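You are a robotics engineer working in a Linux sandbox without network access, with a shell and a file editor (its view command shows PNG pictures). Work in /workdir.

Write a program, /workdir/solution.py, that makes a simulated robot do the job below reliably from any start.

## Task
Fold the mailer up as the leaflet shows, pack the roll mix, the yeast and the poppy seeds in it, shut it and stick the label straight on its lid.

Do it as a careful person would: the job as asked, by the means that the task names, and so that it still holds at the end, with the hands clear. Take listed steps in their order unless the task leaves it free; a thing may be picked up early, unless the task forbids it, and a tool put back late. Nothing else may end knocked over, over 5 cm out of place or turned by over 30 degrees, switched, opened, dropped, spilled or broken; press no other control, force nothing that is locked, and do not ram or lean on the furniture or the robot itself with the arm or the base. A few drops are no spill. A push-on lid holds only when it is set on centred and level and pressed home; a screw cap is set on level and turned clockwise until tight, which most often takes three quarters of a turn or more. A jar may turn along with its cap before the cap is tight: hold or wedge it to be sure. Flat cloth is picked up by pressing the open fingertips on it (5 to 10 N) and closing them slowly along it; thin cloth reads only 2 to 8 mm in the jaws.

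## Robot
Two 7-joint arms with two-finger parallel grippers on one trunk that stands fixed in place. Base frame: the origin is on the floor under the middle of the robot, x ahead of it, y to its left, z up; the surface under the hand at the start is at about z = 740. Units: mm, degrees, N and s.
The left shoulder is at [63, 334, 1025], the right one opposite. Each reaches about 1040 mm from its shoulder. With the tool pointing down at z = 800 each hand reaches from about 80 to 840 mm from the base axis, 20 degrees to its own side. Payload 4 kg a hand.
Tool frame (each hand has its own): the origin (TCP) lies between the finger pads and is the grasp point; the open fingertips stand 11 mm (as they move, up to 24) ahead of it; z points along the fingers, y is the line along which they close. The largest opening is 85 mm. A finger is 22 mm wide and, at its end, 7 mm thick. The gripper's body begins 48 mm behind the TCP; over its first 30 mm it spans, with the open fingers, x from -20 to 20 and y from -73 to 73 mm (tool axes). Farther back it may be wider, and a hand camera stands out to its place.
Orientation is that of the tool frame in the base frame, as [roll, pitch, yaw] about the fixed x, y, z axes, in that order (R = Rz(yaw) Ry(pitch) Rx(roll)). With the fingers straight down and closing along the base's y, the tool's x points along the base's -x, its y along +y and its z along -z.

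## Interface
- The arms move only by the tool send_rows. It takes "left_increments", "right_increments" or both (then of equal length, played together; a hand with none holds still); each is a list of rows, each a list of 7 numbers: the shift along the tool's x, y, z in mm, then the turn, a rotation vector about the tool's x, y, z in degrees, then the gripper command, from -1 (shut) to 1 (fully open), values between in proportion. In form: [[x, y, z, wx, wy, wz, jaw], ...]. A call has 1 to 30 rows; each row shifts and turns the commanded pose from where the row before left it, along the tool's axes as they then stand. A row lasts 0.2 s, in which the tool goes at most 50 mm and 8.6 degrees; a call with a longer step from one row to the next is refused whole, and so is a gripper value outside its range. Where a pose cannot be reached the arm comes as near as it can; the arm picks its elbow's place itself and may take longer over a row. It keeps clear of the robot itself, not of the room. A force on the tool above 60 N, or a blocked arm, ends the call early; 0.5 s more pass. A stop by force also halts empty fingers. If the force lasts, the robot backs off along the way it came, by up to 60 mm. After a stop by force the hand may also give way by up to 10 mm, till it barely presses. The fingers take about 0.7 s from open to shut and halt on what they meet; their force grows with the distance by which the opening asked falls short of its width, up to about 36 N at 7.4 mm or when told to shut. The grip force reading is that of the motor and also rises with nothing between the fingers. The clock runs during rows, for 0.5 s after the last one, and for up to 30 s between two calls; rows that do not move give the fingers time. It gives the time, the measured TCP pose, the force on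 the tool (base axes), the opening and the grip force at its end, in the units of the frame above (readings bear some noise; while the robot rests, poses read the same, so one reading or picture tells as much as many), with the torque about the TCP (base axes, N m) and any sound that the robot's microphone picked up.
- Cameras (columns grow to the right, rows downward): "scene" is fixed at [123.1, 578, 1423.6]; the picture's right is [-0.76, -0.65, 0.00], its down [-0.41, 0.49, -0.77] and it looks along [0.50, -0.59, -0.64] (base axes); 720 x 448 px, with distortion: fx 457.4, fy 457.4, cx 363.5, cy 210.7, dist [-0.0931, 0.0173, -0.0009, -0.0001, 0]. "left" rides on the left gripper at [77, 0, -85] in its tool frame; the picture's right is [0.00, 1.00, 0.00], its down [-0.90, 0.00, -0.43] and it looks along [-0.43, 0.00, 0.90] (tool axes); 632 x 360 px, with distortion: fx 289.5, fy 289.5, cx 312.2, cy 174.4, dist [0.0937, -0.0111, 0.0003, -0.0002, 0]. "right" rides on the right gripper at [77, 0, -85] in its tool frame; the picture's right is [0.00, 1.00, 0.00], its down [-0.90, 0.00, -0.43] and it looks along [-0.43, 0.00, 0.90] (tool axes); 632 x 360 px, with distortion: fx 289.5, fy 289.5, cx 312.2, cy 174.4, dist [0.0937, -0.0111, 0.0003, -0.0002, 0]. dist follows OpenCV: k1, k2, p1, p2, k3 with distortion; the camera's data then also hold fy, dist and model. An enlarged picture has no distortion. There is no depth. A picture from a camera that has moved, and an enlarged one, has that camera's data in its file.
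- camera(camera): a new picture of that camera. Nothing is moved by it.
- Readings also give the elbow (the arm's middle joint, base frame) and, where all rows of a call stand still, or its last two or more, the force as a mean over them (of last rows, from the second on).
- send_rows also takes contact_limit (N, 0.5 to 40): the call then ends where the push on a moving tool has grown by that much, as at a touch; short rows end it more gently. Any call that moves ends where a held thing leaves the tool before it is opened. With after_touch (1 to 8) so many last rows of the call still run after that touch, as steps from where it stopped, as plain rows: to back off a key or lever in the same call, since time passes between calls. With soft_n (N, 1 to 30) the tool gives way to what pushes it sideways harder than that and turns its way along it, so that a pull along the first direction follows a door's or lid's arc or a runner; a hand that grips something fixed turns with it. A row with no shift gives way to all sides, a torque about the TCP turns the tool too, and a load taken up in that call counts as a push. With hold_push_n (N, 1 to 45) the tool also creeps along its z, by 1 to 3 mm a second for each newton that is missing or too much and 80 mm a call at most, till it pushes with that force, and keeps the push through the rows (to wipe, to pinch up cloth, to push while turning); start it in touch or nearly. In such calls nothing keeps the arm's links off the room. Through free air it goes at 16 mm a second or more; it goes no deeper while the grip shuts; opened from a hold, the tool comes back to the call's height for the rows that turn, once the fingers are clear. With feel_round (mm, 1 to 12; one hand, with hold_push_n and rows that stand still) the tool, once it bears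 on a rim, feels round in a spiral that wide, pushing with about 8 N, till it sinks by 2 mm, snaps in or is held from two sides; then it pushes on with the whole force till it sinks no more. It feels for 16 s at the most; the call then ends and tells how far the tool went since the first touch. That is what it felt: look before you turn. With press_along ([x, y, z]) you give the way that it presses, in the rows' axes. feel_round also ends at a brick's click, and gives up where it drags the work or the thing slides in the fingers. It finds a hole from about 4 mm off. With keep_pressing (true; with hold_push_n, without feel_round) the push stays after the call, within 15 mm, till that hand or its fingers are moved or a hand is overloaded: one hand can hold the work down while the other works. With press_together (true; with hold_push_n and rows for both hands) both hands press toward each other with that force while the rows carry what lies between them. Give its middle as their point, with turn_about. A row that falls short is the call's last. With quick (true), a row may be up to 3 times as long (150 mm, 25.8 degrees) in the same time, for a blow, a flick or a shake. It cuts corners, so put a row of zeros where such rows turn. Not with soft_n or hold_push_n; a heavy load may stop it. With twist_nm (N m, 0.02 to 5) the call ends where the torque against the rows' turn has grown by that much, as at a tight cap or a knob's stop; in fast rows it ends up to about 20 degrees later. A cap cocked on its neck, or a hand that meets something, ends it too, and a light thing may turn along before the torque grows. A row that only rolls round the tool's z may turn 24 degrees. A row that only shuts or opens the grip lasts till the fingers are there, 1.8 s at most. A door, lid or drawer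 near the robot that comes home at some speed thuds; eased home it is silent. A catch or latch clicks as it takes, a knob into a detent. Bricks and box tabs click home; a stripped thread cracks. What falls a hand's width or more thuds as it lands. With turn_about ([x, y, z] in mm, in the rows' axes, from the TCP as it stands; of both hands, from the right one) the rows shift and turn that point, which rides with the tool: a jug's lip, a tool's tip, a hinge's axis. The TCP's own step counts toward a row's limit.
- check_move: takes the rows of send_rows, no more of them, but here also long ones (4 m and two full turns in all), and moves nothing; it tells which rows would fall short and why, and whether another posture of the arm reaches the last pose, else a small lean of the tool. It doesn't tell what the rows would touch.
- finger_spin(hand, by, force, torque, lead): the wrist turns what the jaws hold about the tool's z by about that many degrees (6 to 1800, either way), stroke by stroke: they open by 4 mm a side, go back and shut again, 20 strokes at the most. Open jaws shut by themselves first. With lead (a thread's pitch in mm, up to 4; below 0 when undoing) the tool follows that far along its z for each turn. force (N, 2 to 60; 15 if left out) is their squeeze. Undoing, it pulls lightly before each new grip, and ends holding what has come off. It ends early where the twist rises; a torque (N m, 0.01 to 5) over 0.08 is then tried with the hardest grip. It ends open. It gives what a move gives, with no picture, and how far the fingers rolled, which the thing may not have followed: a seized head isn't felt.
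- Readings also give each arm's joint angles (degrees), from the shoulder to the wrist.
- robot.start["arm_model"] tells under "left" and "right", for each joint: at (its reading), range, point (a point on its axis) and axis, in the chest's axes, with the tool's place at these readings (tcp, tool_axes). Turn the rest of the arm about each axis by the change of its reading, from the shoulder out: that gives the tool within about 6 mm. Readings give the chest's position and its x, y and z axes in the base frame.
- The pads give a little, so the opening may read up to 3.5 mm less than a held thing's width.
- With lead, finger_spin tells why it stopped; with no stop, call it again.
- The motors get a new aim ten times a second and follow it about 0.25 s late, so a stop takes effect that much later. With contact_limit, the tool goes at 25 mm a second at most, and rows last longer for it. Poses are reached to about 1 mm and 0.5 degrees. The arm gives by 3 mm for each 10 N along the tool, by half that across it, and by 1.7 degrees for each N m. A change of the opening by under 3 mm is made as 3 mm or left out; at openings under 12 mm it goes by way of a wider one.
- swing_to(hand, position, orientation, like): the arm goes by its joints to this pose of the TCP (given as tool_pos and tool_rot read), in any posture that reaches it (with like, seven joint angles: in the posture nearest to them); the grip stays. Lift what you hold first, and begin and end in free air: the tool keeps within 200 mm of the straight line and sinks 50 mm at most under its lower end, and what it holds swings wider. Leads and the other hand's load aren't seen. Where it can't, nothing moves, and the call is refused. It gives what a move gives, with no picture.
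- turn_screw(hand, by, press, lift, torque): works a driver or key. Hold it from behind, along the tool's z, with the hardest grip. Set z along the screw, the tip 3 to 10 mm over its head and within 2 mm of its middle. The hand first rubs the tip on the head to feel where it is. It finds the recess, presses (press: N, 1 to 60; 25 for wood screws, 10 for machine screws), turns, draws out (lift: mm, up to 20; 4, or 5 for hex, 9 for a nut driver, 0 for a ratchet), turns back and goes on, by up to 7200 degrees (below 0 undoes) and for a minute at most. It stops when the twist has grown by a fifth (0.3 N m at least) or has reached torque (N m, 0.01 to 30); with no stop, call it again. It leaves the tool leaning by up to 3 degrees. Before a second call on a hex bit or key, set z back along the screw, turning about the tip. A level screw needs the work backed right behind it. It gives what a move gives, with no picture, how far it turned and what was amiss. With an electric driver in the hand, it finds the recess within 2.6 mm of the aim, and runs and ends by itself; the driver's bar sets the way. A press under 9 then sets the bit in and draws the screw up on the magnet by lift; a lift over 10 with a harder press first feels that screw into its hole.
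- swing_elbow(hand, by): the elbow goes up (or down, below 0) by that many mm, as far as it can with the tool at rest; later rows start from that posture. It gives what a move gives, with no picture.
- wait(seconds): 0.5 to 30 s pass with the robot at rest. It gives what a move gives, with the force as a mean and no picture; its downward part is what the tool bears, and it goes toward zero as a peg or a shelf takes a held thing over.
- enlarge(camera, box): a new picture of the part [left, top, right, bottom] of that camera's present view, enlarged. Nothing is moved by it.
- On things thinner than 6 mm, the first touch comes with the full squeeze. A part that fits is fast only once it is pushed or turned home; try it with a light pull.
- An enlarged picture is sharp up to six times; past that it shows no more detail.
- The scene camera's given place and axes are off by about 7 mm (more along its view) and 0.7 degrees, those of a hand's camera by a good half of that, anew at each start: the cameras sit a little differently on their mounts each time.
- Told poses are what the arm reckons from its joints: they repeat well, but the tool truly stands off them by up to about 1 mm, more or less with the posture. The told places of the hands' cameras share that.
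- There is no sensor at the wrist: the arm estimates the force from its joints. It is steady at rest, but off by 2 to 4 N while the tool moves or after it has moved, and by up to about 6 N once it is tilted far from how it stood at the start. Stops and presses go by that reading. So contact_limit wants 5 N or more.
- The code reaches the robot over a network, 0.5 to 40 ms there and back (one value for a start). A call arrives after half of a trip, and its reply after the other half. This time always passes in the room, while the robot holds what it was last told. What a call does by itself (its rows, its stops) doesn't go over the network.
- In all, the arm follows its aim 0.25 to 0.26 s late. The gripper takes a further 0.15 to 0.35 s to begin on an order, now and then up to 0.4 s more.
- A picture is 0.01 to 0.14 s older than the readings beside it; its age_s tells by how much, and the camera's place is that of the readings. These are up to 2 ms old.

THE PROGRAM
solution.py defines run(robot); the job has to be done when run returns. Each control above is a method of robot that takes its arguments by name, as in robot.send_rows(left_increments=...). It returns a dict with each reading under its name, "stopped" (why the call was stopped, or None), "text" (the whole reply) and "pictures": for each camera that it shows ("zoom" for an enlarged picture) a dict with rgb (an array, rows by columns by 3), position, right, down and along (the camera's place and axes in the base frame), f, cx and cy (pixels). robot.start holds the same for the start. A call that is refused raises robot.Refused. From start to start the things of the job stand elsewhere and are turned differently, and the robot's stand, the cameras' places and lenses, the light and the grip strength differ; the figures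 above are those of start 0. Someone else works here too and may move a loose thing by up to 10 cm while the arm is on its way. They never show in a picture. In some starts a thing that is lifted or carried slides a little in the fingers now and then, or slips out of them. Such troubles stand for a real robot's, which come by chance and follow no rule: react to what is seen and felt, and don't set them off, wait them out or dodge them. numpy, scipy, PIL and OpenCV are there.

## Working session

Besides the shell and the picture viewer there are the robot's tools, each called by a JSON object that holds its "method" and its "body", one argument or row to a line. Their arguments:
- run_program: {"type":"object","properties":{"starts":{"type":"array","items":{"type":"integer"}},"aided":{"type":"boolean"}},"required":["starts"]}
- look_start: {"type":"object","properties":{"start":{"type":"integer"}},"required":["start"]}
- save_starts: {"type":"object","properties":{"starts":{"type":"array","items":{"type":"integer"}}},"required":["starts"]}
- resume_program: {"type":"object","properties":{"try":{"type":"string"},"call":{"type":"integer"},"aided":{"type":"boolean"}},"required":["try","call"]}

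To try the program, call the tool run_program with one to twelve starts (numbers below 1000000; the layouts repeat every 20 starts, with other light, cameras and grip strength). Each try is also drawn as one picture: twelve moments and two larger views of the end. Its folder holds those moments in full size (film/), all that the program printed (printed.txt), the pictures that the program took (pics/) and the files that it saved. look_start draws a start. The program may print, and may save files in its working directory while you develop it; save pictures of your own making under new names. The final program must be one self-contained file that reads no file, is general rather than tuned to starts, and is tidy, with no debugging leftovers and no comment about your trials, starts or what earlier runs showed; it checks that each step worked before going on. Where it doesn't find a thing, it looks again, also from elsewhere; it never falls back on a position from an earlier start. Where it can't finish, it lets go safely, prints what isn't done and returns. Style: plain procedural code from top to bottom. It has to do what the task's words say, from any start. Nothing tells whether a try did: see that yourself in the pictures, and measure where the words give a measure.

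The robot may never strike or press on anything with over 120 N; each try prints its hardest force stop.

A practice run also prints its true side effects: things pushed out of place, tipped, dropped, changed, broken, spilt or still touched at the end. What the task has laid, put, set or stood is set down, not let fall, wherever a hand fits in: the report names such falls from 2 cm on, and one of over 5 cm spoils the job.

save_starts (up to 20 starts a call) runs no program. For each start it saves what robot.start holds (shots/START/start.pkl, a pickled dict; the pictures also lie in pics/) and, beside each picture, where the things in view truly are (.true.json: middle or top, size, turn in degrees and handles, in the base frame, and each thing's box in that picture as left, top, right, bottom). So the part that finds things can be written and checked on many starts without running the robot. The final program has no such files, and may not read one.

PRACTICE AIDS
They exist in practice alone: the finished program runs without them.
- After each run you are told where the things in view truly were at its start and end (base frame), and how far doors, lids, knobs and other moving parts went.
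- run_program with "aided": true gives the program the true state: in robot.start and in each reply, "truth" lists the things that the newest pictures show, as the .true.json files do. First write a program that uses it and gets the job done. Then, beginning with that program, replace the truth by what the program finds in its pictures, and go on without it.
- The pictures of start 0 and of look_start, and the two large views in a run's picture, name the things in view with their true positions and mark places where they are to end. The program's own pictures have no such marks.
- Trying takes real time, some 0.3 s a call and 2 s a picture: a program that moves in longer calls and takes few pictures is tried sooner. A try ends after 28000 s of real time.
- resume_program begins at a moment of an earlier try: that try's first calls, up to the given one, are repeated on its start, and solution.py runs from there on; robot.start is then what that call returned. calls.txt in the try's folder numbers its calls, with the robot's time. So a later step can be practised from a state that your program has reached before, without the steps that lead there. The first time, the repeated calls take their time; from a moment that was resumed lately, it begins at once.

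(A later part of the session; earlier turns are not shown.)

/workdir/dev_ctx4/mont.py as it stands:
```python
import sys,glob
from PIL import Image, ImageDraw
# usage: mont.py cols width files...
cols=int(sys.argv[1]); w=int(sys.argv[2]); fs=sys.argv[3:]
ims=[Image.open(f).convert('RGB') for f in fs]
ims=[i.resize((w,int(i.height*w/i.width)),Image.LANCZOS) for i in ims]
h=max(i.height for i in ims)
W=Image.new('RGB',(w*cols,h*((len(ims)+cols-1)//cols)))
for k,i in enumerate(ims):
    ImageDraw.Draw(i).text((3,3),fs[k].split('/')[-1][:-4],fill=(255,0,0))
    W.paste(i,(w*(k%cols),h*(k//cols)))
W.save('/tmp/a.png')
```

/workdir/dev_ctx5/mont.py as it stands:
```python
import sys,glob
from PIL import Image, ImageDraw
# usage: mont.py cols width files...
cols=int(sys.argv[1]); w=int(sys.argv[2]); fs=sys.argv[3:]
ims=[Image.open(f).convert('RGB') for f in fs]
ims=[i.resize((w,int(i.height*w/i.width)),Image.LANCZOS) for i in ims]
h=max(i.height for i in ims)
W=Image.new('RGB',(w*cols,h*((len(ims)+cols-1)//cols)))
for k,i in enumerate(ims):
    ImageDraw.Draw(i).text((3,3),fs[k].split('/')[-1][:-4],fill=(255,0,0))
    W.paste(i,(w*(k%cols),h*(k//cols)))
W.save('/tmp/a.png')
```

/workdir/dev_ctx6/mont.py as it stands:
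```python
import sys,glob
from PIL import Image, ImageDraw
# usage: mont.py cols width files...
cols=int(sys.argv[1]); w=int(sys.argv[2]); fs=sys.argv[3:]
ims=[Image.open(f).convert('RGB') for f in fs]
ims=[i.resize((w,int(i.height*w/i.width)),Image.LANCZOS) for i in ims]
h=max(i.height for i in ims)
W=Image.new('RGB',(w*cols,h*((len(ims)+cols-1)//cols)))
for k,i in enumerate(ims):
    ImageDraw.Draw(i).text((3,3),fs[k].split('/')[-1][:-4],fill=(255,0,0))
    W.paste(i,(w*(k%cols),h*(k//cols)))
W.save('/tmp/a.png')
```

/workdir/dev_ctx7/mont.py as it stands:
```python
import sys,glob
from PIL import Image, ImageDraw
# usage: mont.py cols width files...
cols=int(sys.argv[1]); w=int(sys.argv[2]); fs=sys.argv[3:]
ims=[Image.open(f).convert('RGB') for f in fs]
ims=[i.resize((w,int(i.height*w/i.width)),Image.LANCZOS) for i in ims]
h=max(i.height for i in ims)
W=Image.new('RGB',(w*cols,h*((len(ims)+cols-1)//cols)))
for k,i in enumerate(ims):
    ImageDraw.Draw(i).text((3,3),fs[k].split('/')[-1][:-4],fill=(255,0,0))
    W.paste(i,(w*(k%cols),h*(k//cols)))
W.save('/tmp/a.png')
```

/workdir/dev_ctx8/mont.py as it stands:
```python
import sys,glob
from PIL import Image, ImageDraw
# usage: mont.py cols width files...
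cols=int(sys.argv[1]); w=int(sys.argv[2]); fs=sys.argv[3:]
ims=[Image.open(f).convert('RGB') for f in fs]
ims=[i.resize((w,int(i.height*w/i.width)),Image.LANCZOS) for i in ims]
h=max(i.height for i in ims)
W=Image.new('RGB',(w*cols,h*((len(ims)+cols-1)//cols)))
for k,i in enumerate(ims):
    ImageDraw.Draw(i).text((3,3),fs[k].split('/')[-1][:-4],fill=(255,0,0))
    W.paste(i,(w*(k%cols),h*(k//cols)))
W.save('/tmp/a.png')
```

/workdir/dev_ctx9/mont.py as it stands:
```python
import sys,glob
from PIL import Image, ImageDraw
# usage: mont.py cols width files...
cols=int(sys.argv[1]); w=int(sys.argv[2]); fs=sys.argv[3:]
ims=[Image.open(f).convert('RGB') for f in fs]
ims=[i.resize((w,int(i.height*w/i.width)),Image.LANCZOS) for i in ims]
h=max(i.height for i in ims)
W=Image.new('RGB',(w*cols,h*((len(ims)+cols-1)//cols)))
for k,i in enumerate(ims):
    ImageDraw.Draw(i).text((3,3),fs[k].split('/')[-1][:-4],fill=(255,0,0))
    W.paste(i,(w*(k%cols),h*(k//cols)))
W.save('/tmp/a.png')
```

{"method": "run_program", "body": {
  "starts": [248,240,242,245,246,251,253,254]
}}

```text
start 248: the program ran to its end; ended at 1423 s after 828 calls; force stops 0; side effects: none; picture: runs/067_start248/film.png
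truly, at the start (base frame, mm): mailer middle [541.0, 52.0, 741.0], turned 141.0 degrees; roll mix middle [550.0, 260.0, 756.0], turned -107.0 degrees; mailer inside top [539.0, 49.0, 743.0], turned 141.0 degrees; yeast middle [423.0, 306.0, 750.0], turned 62.0 degrees; poppy seeds middle [513.0, 451.0, 750.0], turned -94.0 degrees; label middle [474.0, -325.0, 815.0], turned -91.0 degrees; mailer right lid wing middle [347.0, -18.0, 741.0], turned to 0.0 degrees (shut 90.0, open 0.0); mailer lid middle [433.0, -84.0, 741.0], turned to -0.0 degrees (shut 90.0, open 0.0); mailer right back ear middle [393.0, 60.0, 741.0], turned to 0.0 degrees (shut 90.0, open 0.0); mailer tuck flap middle [381.0, -149.0, 741.0], turned to -0.0 degrees (shut 90.0, open 0.0); mailer back wall middle [486.0, -17.0, 741.0], turned to -0.0 degrees (shut 90.0, open 0.0); mailer right front ear middle [501.0, 195.0, 741.0], turned to -0.0 degrees (shut 90.0, open 0.0); mailer left lid wing middle [516.0, -153.0, 741.0], turned to 0.0 degrees (shut 90.0, open 0.0); mailer right outer wall middle [442.0, 132.0, 741.0], turned to -0.0 degrees (shut 90.0, open 0.0); mailer right wall top middle [416.0, 152.0, 741.0], turned to 0.0 degrees (shut 90.0, open 0.0); mailer left back ear middle [582.0, -91.0, 741.0], turned to 0.0 degrees (shut 90.0, open 0.0)
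truly, at the end (base frame, mm): label middle [561.0, 46.0, 799.0], turned -93.0 degrees; label feeder middle [509.0, -326.0, 777.0], turned -91.0 degrees; mailer right wall top middle [557.0, -26.0, 800.0], turned to 89.1 degrees (shut 90.0, open 0.0); mailer left wall top middle [567.0, 164.0, 800.0], turned to 87.3 degrees (shut 90.0, open 0.0); mailer right outer wall middle [557.0, -29.0, 771.0], turned to 89.5 degrees (shut 90.0, open 0.0); mailer left outer wall middle [567.0, 168.0, 771.0], turned to 89.5 degrees (shut 90.0, open 0.0); mailer right inner wall middle [558.0, -22.0, 771.0], turned to 90.2 degrees (shut 90.0, open 0.0); mailer right lid wing middle [558.0, -16.0, 776.0], turned to 95.4 degrees (shut 90.0, open 0.0); mailer left inner wall middle [567.0, 161.0, 771.0], turned to 91.9 degrees (shut 90.0, open 0.0); mailer left lid wing middle [567.0, 154.0, 776.0], turned to 94.6 degrees (shut 90.0, open 0.0); mailer front wall middle [503.0, 72.0, 770.0], turned to 89.6 degrees (shut 90.0, open 0.0); mailer lid middle [563.0, 69.0, 797.0], turned to 91.5 degrees (shut 90.0, open 0.0); mailer tuck flap middle [506.0, 72.0, 769.0], turned to 88.0 degrees (shut 90.0, open 0.0)
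truly, parts that move: mailer right lid wing turns from 90 (shut) to 0 (open) degrees: 0 at the start, -0.1 to 160.9 on the way, 95.4 at the end; mailer lid turns from 90 (shut) to 0 (open) degrees: -0 at the start, -5.7 to 91.5 on the way, 91.5 at the end; mailer right back ear turns from 90 (shut) to 0 (open) degrees: 0 at the start, -60.7 to 124.5 on the way, 89.5 at the end; mailer tuck flap turns from 90 (shut) to 0 (open) degrees: -0 at the start, -0.3 to 120.2 on the way, 88 at the end; mailer back wall turns from 90 (shut) to 0 (open) degrees: -0 at the start, -0 to 156.9 on the way, 90.8 at the end; mailer right front ear turns from 90 (shut) to 0 (open) degrees: -0 at the start, -37.5 to 125.4 on the way, 89.5 at the end; mailer left lid wing turns from 90 (shut) to 0 (open) degrees: 0 at the start, 0 to 159.6 on the way, 94.6 at the end; mailer right outer wall turns from 90 (shut) to 0 (open) degrees: -0 at the start, -0.2 to 90.5 on the way, 89.5 at the end
The mailer is folded, packed, shut and labelled.

start 240: the program ran to its end; ended at 1341 s after 750 calls; force stops 0; side effects: none; picture: runs/067_start240/film.png
truly, at the start (base frame, mm): mailer middle [496.0, 42.0, 741.0], turned -88.0 degrees; roll mix middle [765.0, 245.0, 756.0], turned 35.0 degrees; mailer inside top [500.0, 42.0, 743.0], turned -88.0 degrees; yeast middle [458.0, 317.0, 750.0], turned -99.0 degrees; poppy seeds middle [640.0, 270.0, 750.0], turned -116.0 degrees; label middle [695.0, -220.0, 815.0], turned -124.0 degrees; mailer right outer wall middle [501.0, -85.0, 741.0], turned to -0.0 degrees (shut 90.0, open 0.0); mailer right wall top middle [503.0, -118.0, 741.0], turned to 0.0 degrees (shut 90.0, open 0.0); mailer right back ear middle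 [588.0, -75.0, 741.0], turned to 0.0 degrees (shut 90.0, open 0.0); mailer right inner wall middle [504.0, -149.0, 741.0], turned to 0.0 degrees (shut 90.0, open 0.0); mailer right front ear middle [414.0, -82.0, 741.0], turned to -0.0 degrees (shut 90.0, open 0.0); mailer right lid wing middle [676.0, -59.0, 741.0], turned to 0.0 degrees (shut 90.0, open 0.0); mailer back wall middle [584.0, 46.0, 741.0], turned to -0.0 degrees (shut 90.0, open 0.0); mailer front wall middle [409.0, 39.0, 741.0], turned to 0.0 degrees (shut 90.0, open 0.0); mailer left inner wall middle [489.0, 234.0, 741.0], turned to 0.0 degrees (shut 90.0, open 0.0); mailer lid middle [671.0, 49.0, 741.0], turned to -0.0 degrees (shut 90.0, open 0.0)
truly, at the end (base frame, mm): label middle [559.0, 155.0, 799.0], turned -93.0 degrees; mailer right wall top middle [557.0, 84.0, 800.0], turned to 82.3 degrees (shut 90.0, open 0.0); mailer left wall top middle [566.0, 275.0, 800.0], turned to 83.8 degrees (shut 90.0, open 0.0); mailer right outer wall middle [557.0, 81.0, 771.0], turned to 89.6 degrees (shut 90.0, open 0.0); mailer left outer wall middle [566.0, 278.0, 771.0], turned to 89.6 degrees (shut 90.0, open 0.0); mailer right inner wall middle [557.0, 88.0, 772.0], turned to 96.9 degrees (shut 90.0, open 0.0); mailer right lid wing middle [558.0, 94.0, 776.0], turned to 92.9 degrees (shut 90.0, open 0.0); mailer left inner wall middle [566.0, 271.0, 772.0], turned to 95.5 degrees (shut 90.0, open 0.0); mailer left lid wing middle [566.0, 264.0, 776.0], turned to 96.2 degrees (shut 90.0, open 0.0); label feeder middle [724.0, -240.0, 777.0], turned -124.0 degrees; mailer front wall middle [502.0, 182.0, 770.0], turned to 89.6 degrees (shut 90.0, open 0.0); mailer lid middle [562.0, 179.0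, 797.0], turned to 91.5 degrees (shut 90.0, open 0.0); mailer tuck flap middle [505.0, 182.0, 769.0], turned to 88.0 degrees (shut 90.0, open 0.0)
truly, parts that move: mailer right outer wall turns from 90 (shut) to 0 (open) degrees: -0 at the start, -0.2 to 90.6 on the way, 89.6 at the end; mailer right wall top turns from 90 (shut) to 0 (open) degrees: 0 at the start, -3.1 to 85.8 on the way, 82.3 at the end; mailer right back ear turns from 90 (shut) to 0 (open) degrees: 0 at the start, -62.3 to 120.9 on the way, 89.5 at the end; mailer right inner wall turns from 90 (shut) to 0 (open) degrees: 0 at the start, 0 to 140.3 on the way, 96.9 at the end; mailer right front ear turns from 90 (shut) to 0 (open) degrees: -0 at the start, -29.5 to 122.3 on the way, 89.5 at the end; mailer right lid wing turns from 90 (shut) to 0 (open) degrees: 0 at the start, -0.5 to 164 on the way, 92.9 at the end; mailer back wall turns from 90 (shut) to 0 (open) degrees: -0 at the start, -0 to 157.7 on the way, 90.8 at the end; mailer front wall turns from 90 (shut) to 0 (open) degrees: 0 at the start, 0 to 148.8 on the way, 89.6 at the end
The mailer is folded, packed, shut and labelled.

start 242: the program ran to its end; ended at 1354 s after 737 calls; force stops 0; side effects: none; picture: runs/067_start242/film.png
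truly, at the start (base frame, mm): mailer middle [369.0, -78.0, 741.0], turned -85.0 degrees; roll mix middle [643.0, 184.0, 756.0], turned 33.0 degrees; mailer inside top [373.0, -78.0, 743.0], turned -85.0 degrees; yeast middle [664.0, 74.0, 750.0], turned 73.0 degrees; poppy seeds middle [575.0, 279.0, 750.0], turned -177.0 degrees; label middle [630.0, -336.0, 815.0], turned -74.0 degrees; mailer left lid wing middle [535.0, 44.0, 741.0], turned to 0.0 degrees (shut 90.0, open 0.0); mailer left back ear middle [446.0, 49.0, 741.0], turned to 0.0 degrees (shut 90.0, open 0.0); mailer left inner wall middle [353.0, 113.0, 741.0], turned to 0.0 degrees (shut 90.0, open 0.0); mailer right back ear middle [466.0, -192.0, 741.0], turned to 0.0 degrees (shut 90.0, open 0.0); mailer left wall top middle [356.0, 81.0, 741.0], turned to 0.0 degrees (shut 90.0, open 0.0); mailer right outer wall middle [380.0, -206.0, 741.0], turned to -0.0 degrees (shut 90.0, open 0.0); mailer back wall middle [457.0, -71.0, 741.0], turned to -0.0 degrees (shut 90.0, open 0.0); mailer right wall top middle [383.0, -238.0, 741.0], turned to 0.0 degrees (shut 90.0, open 0.0); mailer left outer wall middle [359.0, 49.0, 741.0], turned to -0.0 degrees (shut 90.0, open 0.0); mailer right lid wing middle [553.0, -172.0, 741.0], turned to 0.0 degrees (shut 90.0, open 0.0)
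truly, at the end (base frame, mm): label middle [557.0, 46.0, 799.0], turned -88.0 degrees; mailer left wall top middle [561.0, 166.0, 800.0], turned to 84.4 degrees (shut 90.0, open 0.0); mailer right wall top middle [561.0, -25.0, 800.0], turned to 89.5 degrees (shut 90.0, open 0.0); label feeder middle [664.0, -326.0, 777.0], turned -74.0 degrees; mailer left outer wall middle [561.0, 169.0, 771.0], turned to 89.5 degrees (shut 90.0, open 0.0); mailer right outer wall middle [561.0, -28.0, 771.0], turned to 89.5 degrees (shut 90.0, open 0.0); mailer left inner wall middle [561.0, 162.0, 772.0], turned to 94.8 degrees (shut 90.0, open 0.0); mailer right inner wall middle [561.0, -21.0, 771.0], turned to 89.8 degrees (shut 90.0, open 0.0); mailer left lid wing middle [561.0, 155.0, 776.0], turned to 96.4 degrees (shut 90.0, open 0.0); mailer right lid wing middle [562.0, -15.0, 776.0], turned to 95.4 degrees (shut 90.0, open 0.0); mailer front wall middle [502.0, 70.0, 770.0], turned to 89.4 degrees (shut 90.0, open 0.0); mailer tuck flap middle [505.0, 70.0, 769.0], turned to 88.0 degrees (shut 90.0, open 0.0); mailer lid middle [562.0, 70.0, 797.0], turned to 91.5 degrees (shut 90.0, open 0.0)
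truly, parts that move: mailer left lid wing turns from 90 (shut) to 0 (open) degrees: 0 at the start, 0 to 162.8 on the way, 96.4 at the end; mailer left back ear turns from 90 (shut) to 0 (open) degrees: 0 at the start, -61.3 to 124.3 on the way, 89.5 at the end; mailer left inner wall turns from 90 (shut) to 0 (open) degrees: 0 at the start, 0 to 140.5 on the way, 94.8 at the end; mailer right back ear turns from 90 (shut) to 0 (open) degrees: 0 at the start, -61.3 to 122.6 on the way, 89.5 at the end; mailer left wall top turns from 90 (shut) to 0 (open) degrees: 0 at the start, -2.6 to 84.6 on the way, 84.4 at the end; mailer right outer wall turns from 90 (shut) to 0 (open) degrees: -0 at the start, -0.2 to 90.5 on the way, 89.5 at the end; mailer back wall turns from 90 (shut) to 0 (open) degrees: -0 at the start, -0 to 157.2 on the way, 90.8 at the end; mailer right wall top turns from 90 (shut) to 0 (open) degrees: 0 at the start, -3.2 to 92.1 on the way, 89.5 at the end
The mailer is folded, packed, shut and labelled.

start 245: the program ran to its end; ended at 1275 s after 707 calls; force stops 0; side effects: none; picture: runs/067_start245/film.png
truly, at the start (base frame, mm): mailer middle [396.0, 64.0, 741.0], turned -116.0 degrees; roll mix middle [624.0, 267.0, 756.0], turned 134.0 degrees; mailer inside top [400.0, 62.0, 743.0], turned -116.0 degrees; yeast middle [482.0, 422.0, 750.0], turned 111.0 degrees; poppy seeds middle [513.0, 330.0, 750.0], turned -60.0 degrees; label middle [473.0, -299.0, 815.0], turned -87.0 degrees; mailer right outer wall middle [341.0, -51.0, 741.0], turned to -0.0 degrees (shut 90.0, open 0.0); mailer right wall top middle [326.0, -80.0, 741.0], turned to 0.0 degrees (shut 90.0, open 0.0); mailer right back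 ear middle [421.0, -83.0, 741.0], turned to 0.0 degrees (shut 90.0, open 0.0); mailer right inner wall middle [312.0, -108.0, 741.0], turned to 0.0 degrees (shut 90.0, open 0.0); mailer left inner wall middle [481.0, 236.0, 741.0], turned to 0.0 degrees (shut 90.0, open 0.0); mailer right front ear middle [265.0, -7.0, 741.0], turned to -0.0 degrees (shut 90.0, open 0.0); mailer back wall middle [476.0, 25.0, 741.0], turned to -0.0 degrees (shut 90.0, open 0.0); mailer right lid wing middle [507.0, -111.0, 741.0], turned to 0.0 degrees (shut 90.0, open 0.0); mailer front wall middle [318.0, 102.0, 741.0], turned to 0.0 degrees (shut 90.0, open 0.0); mailer left wall top middle [467.0, 208.0, 741.0], turned to 0.0 degrees (shut 90.0, open 0.0)
truly, at the end (base frame, mm): label middle [555.0, 74.0, 799.0], turned -91.0 degrees; label feeder middle [508.0, -298.0, 777.0], turned -87.0 degrees; mailer left wall top middle [562.0, 194.0, 800.0], turned to 87.7 degrees (shut 90.0, open 0.0); mailer right wall top middle [558.0, 3.0, 800.0], turned to 89.0 degrees (shut 90.0, open 0.0); mailer left outer wall middle [563.0, 197.0, 771.0], turned to 89.5 degrees (shut 90.0, open 0.0); mailer right outer wall middle [558.0, 0.0, 771.0], turned to 89.5 degrees (shut 90.0, open 0.0); mailer left inner wall middle [562.0, 190.0, 771.0], turned to 91.6 degrees (shut 90.0, open 0.0); mailer right inner wall middle [558.0, 7.0, 771.0], turned to 90.3 degrees (shut 90.0, open 0.0); mailer right lid wing middle [559.0, 13.0, 776.0], turned to 94.4 degrees (shut 90.0, open 0.0); mailer front wall middle [501.0, 100.0, 770.0], turned to 89.6 degrees (shut 90.0, open 0.0); mailer tuck flap middle [504.0, 100.0, 769.0], turned to 88.0 degrees (shut 90.0, open 0.0); mailer lid middle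 [561.0, 99.0, 797.0], turned to 91.5 degrees (shut 90.0, open 0.0)
truly, parts that move: mailer right outer wall turns from 90 (shut) to 0 (open) degrees: -0 at the start, -0 to 90.5 on the way, 89.5 at the end; mailer right wall top turns from 90 (shut) to 0 (open) degrees: 0 at the start, -3 to 92.4 on the way, 89 at the end; mailer right back ear turns from 90 (shut) to 0 (open) degrees: 0 at the start, -59.1 to 121.9 on the way, 89.5 at the end; mailer right inner wall turns from 90 (shut) to 0 (open) degrees: 0 at the start, 0 to 139.9 on the way, 90.3 at the end; mailer left inner wall turns from 90 (shut) to 0 (open) degrees: 0 at the start, 0 to 140.7 on the way, 91.6 at the end; mailer right front ear turns from 90 (shut) to 0 (open) degrees: -0 at the start, -32.7 to 120.1 on the way, 89.5 at the end; mailer back wall turns from 90 (shut) to 0 (open) degrees: -0 at the start, -0 to 156.5 on the way, 90.8 at the end; mailer right lid wing turns from 90 (shut) to 0 (open) degrees: 0 at the start, -0.3 to 159 on the way, 94.4 at the end
The mailer is folded, packed, shut and labelled.

start 246: the program ran to its end; ended at 1254 s after 701 calls; force stops 0; side effects: none; picture: runs/067_start246/film.png
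truly, at the start (base frame, mm): mailer middle [412.0, 18.0, 741.0], turned -68.0 degrees; roll mix middle [681.0, 360.0, 756.0], turned -120.0 degrees; mailer inside top [416.0, 20.0, 743.0], turned -68.0 degrees; yeast middle [492.0, 366.0, 750.0], turned 160.0 degrees; poppy seeds middle [589.0, 395.0, 750.0], turned -76.0 degrees; label middle [507.0, -283.0, 815.0], turned -106.0 degrees; mailer right outer wall middle [460.0, -100.0, 741.0], turned to -0.0 degrees (shut 90.0, open 0.0); mailer right wall top middle [472.0, -130.0, 741.0], turned to 0.0 degrees (shut 90.0, open 0.0); mailer right back ear middle [538.0, -61.0, 741.0], turned to 0.0 degrees (shut 90.0, open 0.0); mailer right inner wall middle [484.0, -159.0, 741.0], turned to 0.0 degrees (shut 90.0, open 0.0); mailer right front ear middle [378.0, -126.0, 741.0], turned to -0.0 degrees (shut 90.0, open 0.0); mailer back wall middle [494.0, 51.0, 741.0], turned to -0.0 degrees (shut 90.0, open 0.0); mailer front wall middle [331.0, -15.0, 741.0], turned to 0.0 degrees (shut 90.0, open 0.0); mailer right lid wing middle [616.0, -16.0, 741.0], turned to 0.0 degrees (shut 90.0, open 0.0); mailer lid middle [574.0, 84.0, 741.0], turned to -0.0 degrees (shut 90.0, open 0.0); label feeder middle [541.0, -293.0, 777.0], turned -106.0 degrees
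truly, at the end (base frame, mm): label middle [560.0, 99.0, 799.0], turned -87.0 degrees; label feeder middle [541.0, -293.0, 777.0], turned -106.0 degrees; mailer left wall top middle [559.0, 219.0, 800.0], turned to 84.7 degrees (shut 90.0, open 0.0); mailer right wall top middle [566.0, 28.0, 800.0], turned to 86.1 degrees (shut 90.0, open 0.0); mailer left outer wall middle [559.0, 222.0, 771.0], turned to 89.5 degrees (shut 90.0, open 0.0); mailer right outer wall middle [566.0, 25.0, 771.0], turned to 89.5 degrees (shut 90.0, open 0.0); mailer left inner wall middle [559.0, 215.0, 772.0], turned to 94.6 degrees (shut 90.0, open 0.0); mailer right inner wall middle [566.0, 32.0, 771.0], turned to 93.2 degrees (shut 90.0, open 0.0); mailer right lid wing middle [566.0, 39.0, 776.0], turned to 95.8 degrees (shut 90.0, open 0.0); mailer front wall middle [503.0, 121.0, 770.0], turned to 89.4 degrees (shut 90.0, open 0.0); mailer tuck flap middle [506.0, 121.0, 769.0], turned to 88.0 degrees (shut 90.0, open 0.0); mailer lid middle [563.0, 123.0, 797.0], turned to 91.5 degrees (shut 90.0, open 0.0)
truly, parts that move: mailer right outer wall turns from 90 (shut) to 0 (open) degrees: -0 at the start, -0.1 to 91.2 on the way, 89.5 at the end; mailer right wall top turns from 90 (shut) to 0 (open) degrees: 0 at the start, -2.6 to 87.8 on the way, 86.1 at the end; mailer right back ear turns from 90 (shut) to 0 (open) degrees: 0 at the start, -60.2 to 123.9 on the way, 89.5 at the end; mailer right inner wall turns from 90 (shut) to 0 (open) degrees: 0 at the start, 0 to 139.8 on the way, 93.2 at the end; mailer right front ear turns from 90 (shut) to 0 (open) degrees: -0 at the start, -30.8 to 125.4 on the way, 89.5 at the end; mailer back wall turns from 90 (shut)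 to 0 (open) degrees: -0 at the start, -0 to 156.9 on the way, 90.8 at the end; mailer front wall turns from 90 (shut) to 0 (open) degrees: 0 at the start, 0 to 149.1 on the way, 89.4 at the end; mailer right lid wing turns from 90 (shut) to 0 (open) degrees: 0 at the start, -0.2 to 161.2 on the way, 95.8 at the end
The mailer is folded, packed, shut and labelled.

start 251: the program ran to its end; ended at 1405 s after 783 calls; force stops 0; side effects: none; picture: runs/067_start251/film.png
truly, at the start (base frame, mm): mailer middle [477.0, 66.0, 741.0], turned -103.0 degrees; roll mix middle [711.0, 310.0, 756.0], turned -15.0 degrees; mailer inside top [481.0, 65.0, 743.0], turned -103.0 degrees; yeast middle [497.0, 369.0, 750.0], turned 64.0 degrees; poppy seeds middle [617.0, 422.0, 750.0], turned 48.0 degrees; label middle [511.0, -204.0, 815.0], turned -94.0 degrees; mailer right front ear middle [365.0, -32.0, 741.0], turned to -0.0 degrees (shut 90.0, open 0.0); mailer right outer wall middle [448.0, -58.0, 741.0], turned to -0.0 degrees (shut 90.0, open 0.0); mailer right wall top middle [441.0, -90.0, 741.0], turned to 0.0 degrees (shut 90.0, open 0.0); mailer right inner wall middle [433.0, -121.0, 741.0], turned to 0.0 degrees (shut 90.0, open 0.0); mailer front wall middle [392.0, 86.0, 741.0], turned to 0.0 degrees (shut 90.0, open 0.0); mailer right back ear middle [534.0, -72.0, 741.0], turned to 0.0 degrees (shut 90.0, open 0.0); mailer back wall middle [563.0, 45.0, 741.0], turned to -0.0 degrees (shut 90.0, open 0.0); label feeder middle [546.0, -206.0, 777.0], turned -94.0 degrees; mailer left inner wall middle [521.0, 252.0, 741.0], turned to 0.0 degrees (shut 90.0, open 0.0); mailer left front ear middle [421.0, 203.0, 741.0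], turned to -0.0 degrees (shut 90.0, open 0.0)
truly, at the end (base frame, mm): label middle [560.0, 168.0, 799.0], turned -94.0 degrees; label feeder middle [546.0, -206.0, 777.0], turned -94.0 degrees; mailer right wall top middle [558.0, 97.0, 800.0], turned to 87.3 degrees (shut 90.0, open 0.0); mailer left wall top middle [570.0, 287.0, 800.0], turned to 81.1 degrees (shut 90.0, open 0.0); mailer right outer wall middle [558.0, 94.0, 771.0], turned to 89.5 degrees (shut 90.0, open 0.0); mailer left outer wall middle [570.0, 290.0, 771.0], turned to 89.6 degrees (shut 90.0, open 0.0); mailer right inner wall middle [558.0, 101.0, 771.0], turned to 92.0 degrees (shut 90.0, open 0.0); mailer right lid wing middle [559.0, 107.0, 776.0], turned to 95.2 degrees (shut 90.0, open 0.0); mailer left inner wall middle [570.0, 283.0, 772.0], turned to 98.1 degrees (shut 90.0, open 0.0); mailer left lid wing middle [570.0, 276.0, 776.0], turned to 96.7 degrees (shut 90.0, open 0.0); mailer front wall middle [505.0, 196.0, 770.0], turned to 89.6 degrees (shut 90.0, open 0.0); mailer lid middle [565.0, 192.0, 797.0], turned to 91.5 degrees (shut 90.0, open 0.0); mailer tuck flap middle [508.0, 196.0, 769.0], turned to 88.0 degrees (shut 90.0, open 0.0)
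truly, parts that move: mailer right front ear turns from 90 (shut) to 0 (open) degrees: -0 at the start, -27.9 to 125.3 on the way, 89.5 at the end; mailer right outer wall turns from 90 (shut) to 0 (open) degrees: -0 at the start, -0.2 to 91.5 on the way, 89.5 at the end; mailer right wall top turns from 90 (shut) to 0 (open) degrees: 0 at the start, -2.5 to 88.8 on the way, 87.3 at the end; mailer right inner wall turns from 90 (shut) to 0 (open) degrees: 0 at the start, 0 to 140.5 on the way, 92 at the end; mailer front wall turns from 90 (shut) to 0 (open) degrees: 0 at the start, 0 to 148.4 on the way, 89.6 at the end; mailer right back ear turns from 90 (shut) to 0 (open) degrees: 0 at the start, -59.4 to 121.2 on the way, 89.5 at the end; mailer back wall turns from 90 (shut) to 0 (open) degrees: -0 at the start, -0 to 156.5 on the way, 90.8 at the end; mailer left inner wall turns from 90 (shut) to 0 (open) degrees: 0 at the start, 0 to 140.5 on the way, 98.1 at the end
The mailer is folded, packed, shut and labelled.

start 253: the program ran to its end; ended at 1336 s after 760 calls; force stops 0; side effects: none; picture: runs/067_start253/film.png
truly, at the start (base frame, mm): mailer middle [517.0, 39.0, 741.0], turned -89.0 degrees; roll mix middle [698.0, 312.0, 756.0], turned -30.0 degrees; mailer inside top [521.0, 39.0, 743.0], turned -89.0 degrees; yeast middle [461.0, 393.0, 750.0], turned -4.0 degrees; poppy seeds middle [612.0, 462.0, 750.0], turned -2.0 degrees; label middle [633.0, -195.0, 815.0], turned -65.0 degrees; mailer right front ear middle [432.0, -84.0, 741.0], turned to -0.0 degrees (shut 90.0, open 0.0); mailer right outer wall middle [519.0, -89.0, 741.0], turned to -0.0 degrees (shut 90.0, open 0.0); mailer right wall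 top middle [520.0, -121.0, 741.0], turned to 0.0 degrees (shut 90.0, open 0.0); mailer right inner wall middle [520.0, -153.0, 741.0], turned to 0.0 degrees (shut 90.0, open 0.0); mailer front wall middle [429.0, 37.0, 741.0], turned to 0.0 degrees (shut 90.0, open 0.0); mailer right back ear middle [606.0, -81.0, 741.0], turned to 0.0 degrees (shut 90.0, open 0.0); mailer left inner wall middle [514.0, 230.0, 741.0], turned to 0.0 degrees (shut 90.0, open 0.0); label feeder middle [665.0, -180.0, 777.0], turned -65.0 degrees; mailer back wall middle [605.0, 40.0, 741.0], turned to -0.0 degrees (shut 90.0, open 0.0); mailer left wall top middle [514.0, 199.0, 741.0], turned to 0.0 degrees (shut 90.0, open 0.0)
truly, at the end (base frame, mm): mailer middle [563.0, 203.0, 741.0], turned -90.0 degrees; label middle [562.0, 179.0, 799.0], turned -90.0 degrees; mailer right wall top middle [563.0, 108.0, 800.0], turned to 86.9 degrees (shut 90.0, open 0.0); mailer left wall top middle [564.0, 299.0, 800.0], turned to 85.4 degrees (shut 90.0, open 0.0); label feeder middle [665.0, -180.0, 777.0], turned -65.0 degrees; mailer right outer wall middle [563.0, 105.0, 771.0], turned to 89.5 degrees (shut 90.0, open 0.0); mailer left outer wall middle [564.0, 302.0, 771.0], turned to 89.5 degrees (shut 90.0, open 0.0); mailer right inner wall middle [563.0, 112.0, 771.0], turned to 92.4 degrees (shut 90.0, open 0.0); mailer right lid wing middle [563.0, 118.0, 776.0], turned to 94.0 degrees (shut 90.0, open 0.0); mailer left inner wall middle [564.0, 295.0, 772.0], turned to 93.9 degrees (shut 90.0, open 0.0); mailer left lid wing middle [564.0, 288.0, 776.0], turned to 95.6 degrees (shut 90.0, open 0.0); mailer front wall middle [504.0, 204.0, 770.0], turned to 89.4 degrees (shut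 90.0, open 0.0); mailer tuck flap middle [507.0, 204.0, 769.0], turned to 88.0 degrees (shut 90.0, open 0.0); mailer lid middle [564.0, 203.0, 797.0], turned to 91.5 degrees (shut 90.0, open 0.0)
truly, parts that move: mailer right front ear turns from 90 (shut) to 0 (open) degrees: -0 at the start, -33 to 122 on the way, 89.5 at the end; mailer right outer wall turns from 90 (shut) to 0 (open) degrees: -0 at the start, -0.2 to 90.6 on the way, 89.5 at the end; mailer right wall top turns from 90 (shut) to 0 (open) degrees: 0 at the start, -2.6 to 89 on the way, 86.9 at the end; mailer right inner wall turns from 90 (shut) to 0 (open) degrees: 0 at the start, 0 to 140.4 on the way, 92.4 at the end; mailer front wall turns from 90 (shut) to 0 (open) degrees: 0 at the start, 0 to 149.5 on the way, 89.4 at the end; mailer right back ear turns from 90 (shut) to 0 (open) degrees: 0 at the start, -63 to 121 on the way, 89.5 at the end; mailer left inner wall turns from 90 (shut) to 0 (open) degrees: 0 at the start, 0 to 140.4 on the way, 93.9 at the end; mailer back wall turns from 90 (shut) to 0 (open) degrees: -0 at the start, -0 to 157.7 on the way, 90.8 at the end
The mailer is folded, packed, shut and labelled.

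start 254: the program ran to its end; ended at 1787 s after 1083 calls; force stops 0; side effects: none; picture: runs/067_start254/film.png
truly, at the start (base frame, mm): mailer middle [512.0, -156.0, 741.0], turned 18.0 degrees; roll mix middle [608.0, 203.0, 756.0], turned 115.0 degrees; mailer inside top [511.0, -152.0, 743.0], turned 18.0 degrees; yeast middle [358.0, 250.0, 750.0], turned -129.0 degrees; poppy seeds middle [554.0, 329.0, 750.0], turned 77.0 degrees; label middle [448.0, -391.0, 815.0], turned -106.0 degrees; label feeder middle [482.0, -401.0, 777.0], turned -106.0 degrees; mailer left front ear middle [424.0, -276.0, 741.0], turned to -0.0 degrees (shut 90.0, open 0.0); mailer front wall middle [540.0, -239.0, 741.0], turned to 0.0 degrees (shut 90.0, open 0.0); mailer left outer wall middle [391.0, -196.0, 741.0], turned to -0.0 degrees (shut 90.0, open 0.0); mailer left wall top middle [360.0, -206.0, 741.0], turned to 0.0 degrees (shut 90.0, open 0.0); mailer left inner wall middle [330.0, -216.0, 741.0], turned to 0.0 degrees (shut 90.0, open 0.0); mailer left back ear middle [370.0, -112.0, 741.0], turned to 0.0 degrees (shut 90.0, open 0.0); mailer right front ear middle [654.0, -199.0, 741.0], turned to -0.0 degrees (shut 90.0, open 0.0); mailer back wall middle [484.0, -72.0, 741.0], turned to -0.0 degrees (shut 90.0, open 0.0); mailer tuck flap middle [430.0, 88.0, 741.0], turned to -0.0 degrees (shut 90.0, open 0.0)
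truly, at the end (base frame, mm): label middle [561.0, 47.0, 799.0], turned -87.0 degrees; label feeder middle [482.0, -401.0, 777.0], turned -106.0 degrees; mailer left wall top middle [560.0, 168.0, 800.0], turned to 86.2 degrees (shut 90.0, open 0.0); mailer right wall top middle [564.0, -22.0, 800.0], turned to 84.1 degrees (shut 90.0, open 0.0); mailer left outer wall middle [560.0, 172.0, 771.0], turned to 89.5 degrees (shut 90.0, open 0.0); mailer right outer wall middle [564.0, -25.0, 771.0], turned to 89.5 degrees (shut 90.0, open 0.0); mailer left inner wall middle [560.0, 164.0, 771.0], turned to 93.1 degrees (shut 90.0, open 0.0); mailer right inner wall middle [564.0, -18.0, 772.0], turned to 95.1 degrees (shut 90.0, open 0.0); mailer right lid wing middle [564.0, -12.0, 776.0], turned to 93.9 degrees (shut 90.0, open 0.0); mailer front wall middle [503.0, 72.0, 770.0], turned to 89.6 degrees (shut 90.0, open 0.0); mailer tuck flap middle [506.0, 72.0, 769.0], turned to 88.0 degrees (shut 90.0, open 0.0); mailer lid middle [563.0, 73.0, 797.0], turned to 91.5 degrees (shut 90.0, open 0.0)
truly, parts that move: mailer left front ear turns from 90 (shut) to 0 (open) degrees: -0 at the start, -28.6 to 125.6 on the way, 89.5 at the end; mailer front wall turns from 90 (shut) to 0 (open) degrees: 0 at the start, 0 to 148.6 on the way, 89.6 at the end; mailer left outer wall turns from 90 (shut) to 0 (open) degrees: -0 at the start, -0 to 90.5 on the way, 89.5 at the end; mailer left wall top turns from 90 (shut) to 0 (open) degrees: 0 at the start, -2.6 to 86.6 on the way, 86.2 at the end; mailer left inner wall turns from 90 (shut) to 0 (open) degrees: 0 at the start, 0 to 140.7 on the way, 93.1 at the end; mailer left back ear turns from 90 (shut) to 0 (open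) degrees: 0 at the start, -57.2 to 127.1 on the way, 89.5 at the end; mailer right front ear turns from 90 (shut) to 0 (open) degrees: -0 at the start, -28.6 to 121.6 on the way, 89.5 at the end; mailer back wall turns from 90 (shut) to 0 (open) degrees: -0 at the start, -0 to 155.9 on the way, 90.8 at the end
Could not pack the roll mix: the roll mix does not slide aside.
Could not pack the roll mix: the roll mix does not slide aside.
Could not pack the roll mix: the roll mix does not slide aside.
The mailer is folded, packed, shut and labelled.
```

```bash
cd /workdir/runs; ls 067_start254/film; for s in 254; do ls 067_start$s/pics/*.png | xargs -n1 basename | sort -n | tr '\n' ' ' | sed 's/.png//g; s/_left/L/g; s/_right/R/g'; done; echo; for s in 248 240 242 245 246 251 253; do ls 067_start$s/pics/*.png | xargs -n1 basename | sort -n | tail -22| tr '\n' ' ' | sed 's/.png//g; s/_left/L/g; s/_right/R/g'; echo; done
```

```text
00_0s.png
01_65s.png
02_103s.png
03_175s.png
04_274s.png
05_437s.png
06_599s.png
07_850s.png
08_1049s.png
09_1294s.png
10_1511s.png
11_1787s.png
000L 000R 000_scene 004R 008L 012L 016L 019R 023R 031L 037L 041L 052L 058L 064L 068L 079L 088R 090L 100R 102L 105R 107L 118R 120L 123R 125L 135R 137L 140R 142L 151R 153L 161R 173L 215L 220L 251L 257L 287L 292L 307L 315L 326R 341R 346R 404L 408L 412L 420R 432L 490R 494L 499L 502L 509R 516L 523R 535L 544R 548L 555R 566L 576R 580L 587R 598L 608R 612L 621R 625L 632R 644L 653R 657L 664R 675L 684R 689L 696R 707L 716R 720L 729R 734L 741R 752L 761R 765L 772R 784L 793R 797L 804R 815L 825R 829L 838R 842L 847R 851L 856L 859L 865R 873L 878R 882L 887L 890L 896R 903L 910R 922L 934L 943L 956R 970R 975R 988R 993R 1018R 1022R 1028R 1036R 1042L 1049L 1055L 1059L 1064R 1077L 1081L 1098L 1102L 1142L 1146L 
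669L 682L 691L 702R 717R 722R 734R 740R 765R 769R 776R 783R 789L 796L 802L 806L 812R 823L 841L 845L 884L 888L 
593L 602L 614R 628R 634R 646R 651R 678R 682R 688R 696R 702L 709L 715L 719L 725R 736L 740L 758L 762L 801L 805L 
574L 586L 596L 607R 622R 627R 639R 644R 668R 672R 679R 686R 692L 699L 705L 710L 715R 726L 744L 748L 787L 791L 
544L 557L 566L 577R 593R 598R 611R 616R 641R 645R 651R 658R 665L 672L 678L 682L 687R 699L 716L 720L 760L 764L 
545L 554L 566R 580R 586R 598R 603R 629R 633R 640R 647R 653L 660L 667L 671L 676R 687L 691L 709L 713L 753L 757L 
630L 639L 651R 665R 670R 683R 688R 714R 718R 724R 731R 737L 745L 751L 755L 760R 772L 776L 793L 797L 837L 841L 
605L 614L 626R 640R 646R 658R 663R 689R 693R 699R 707R 713L 720L 726L 730L 735R 747L 751L 769L 773L 812L 816L 
```

```bash
cd /workdir/runs/067_start254/pics; python3 ../../../dev/mont.py 4 400 494_left.png 502_left.png 509_right.png 516_left.png 523_right.png 535_left.png 544_right.png 548_left.png 566_left.png 576_right.png 580_left.png 612_left.png 625_left.png 720_left.png 797_left.png 829_left.png
```

```text
(no output)
```

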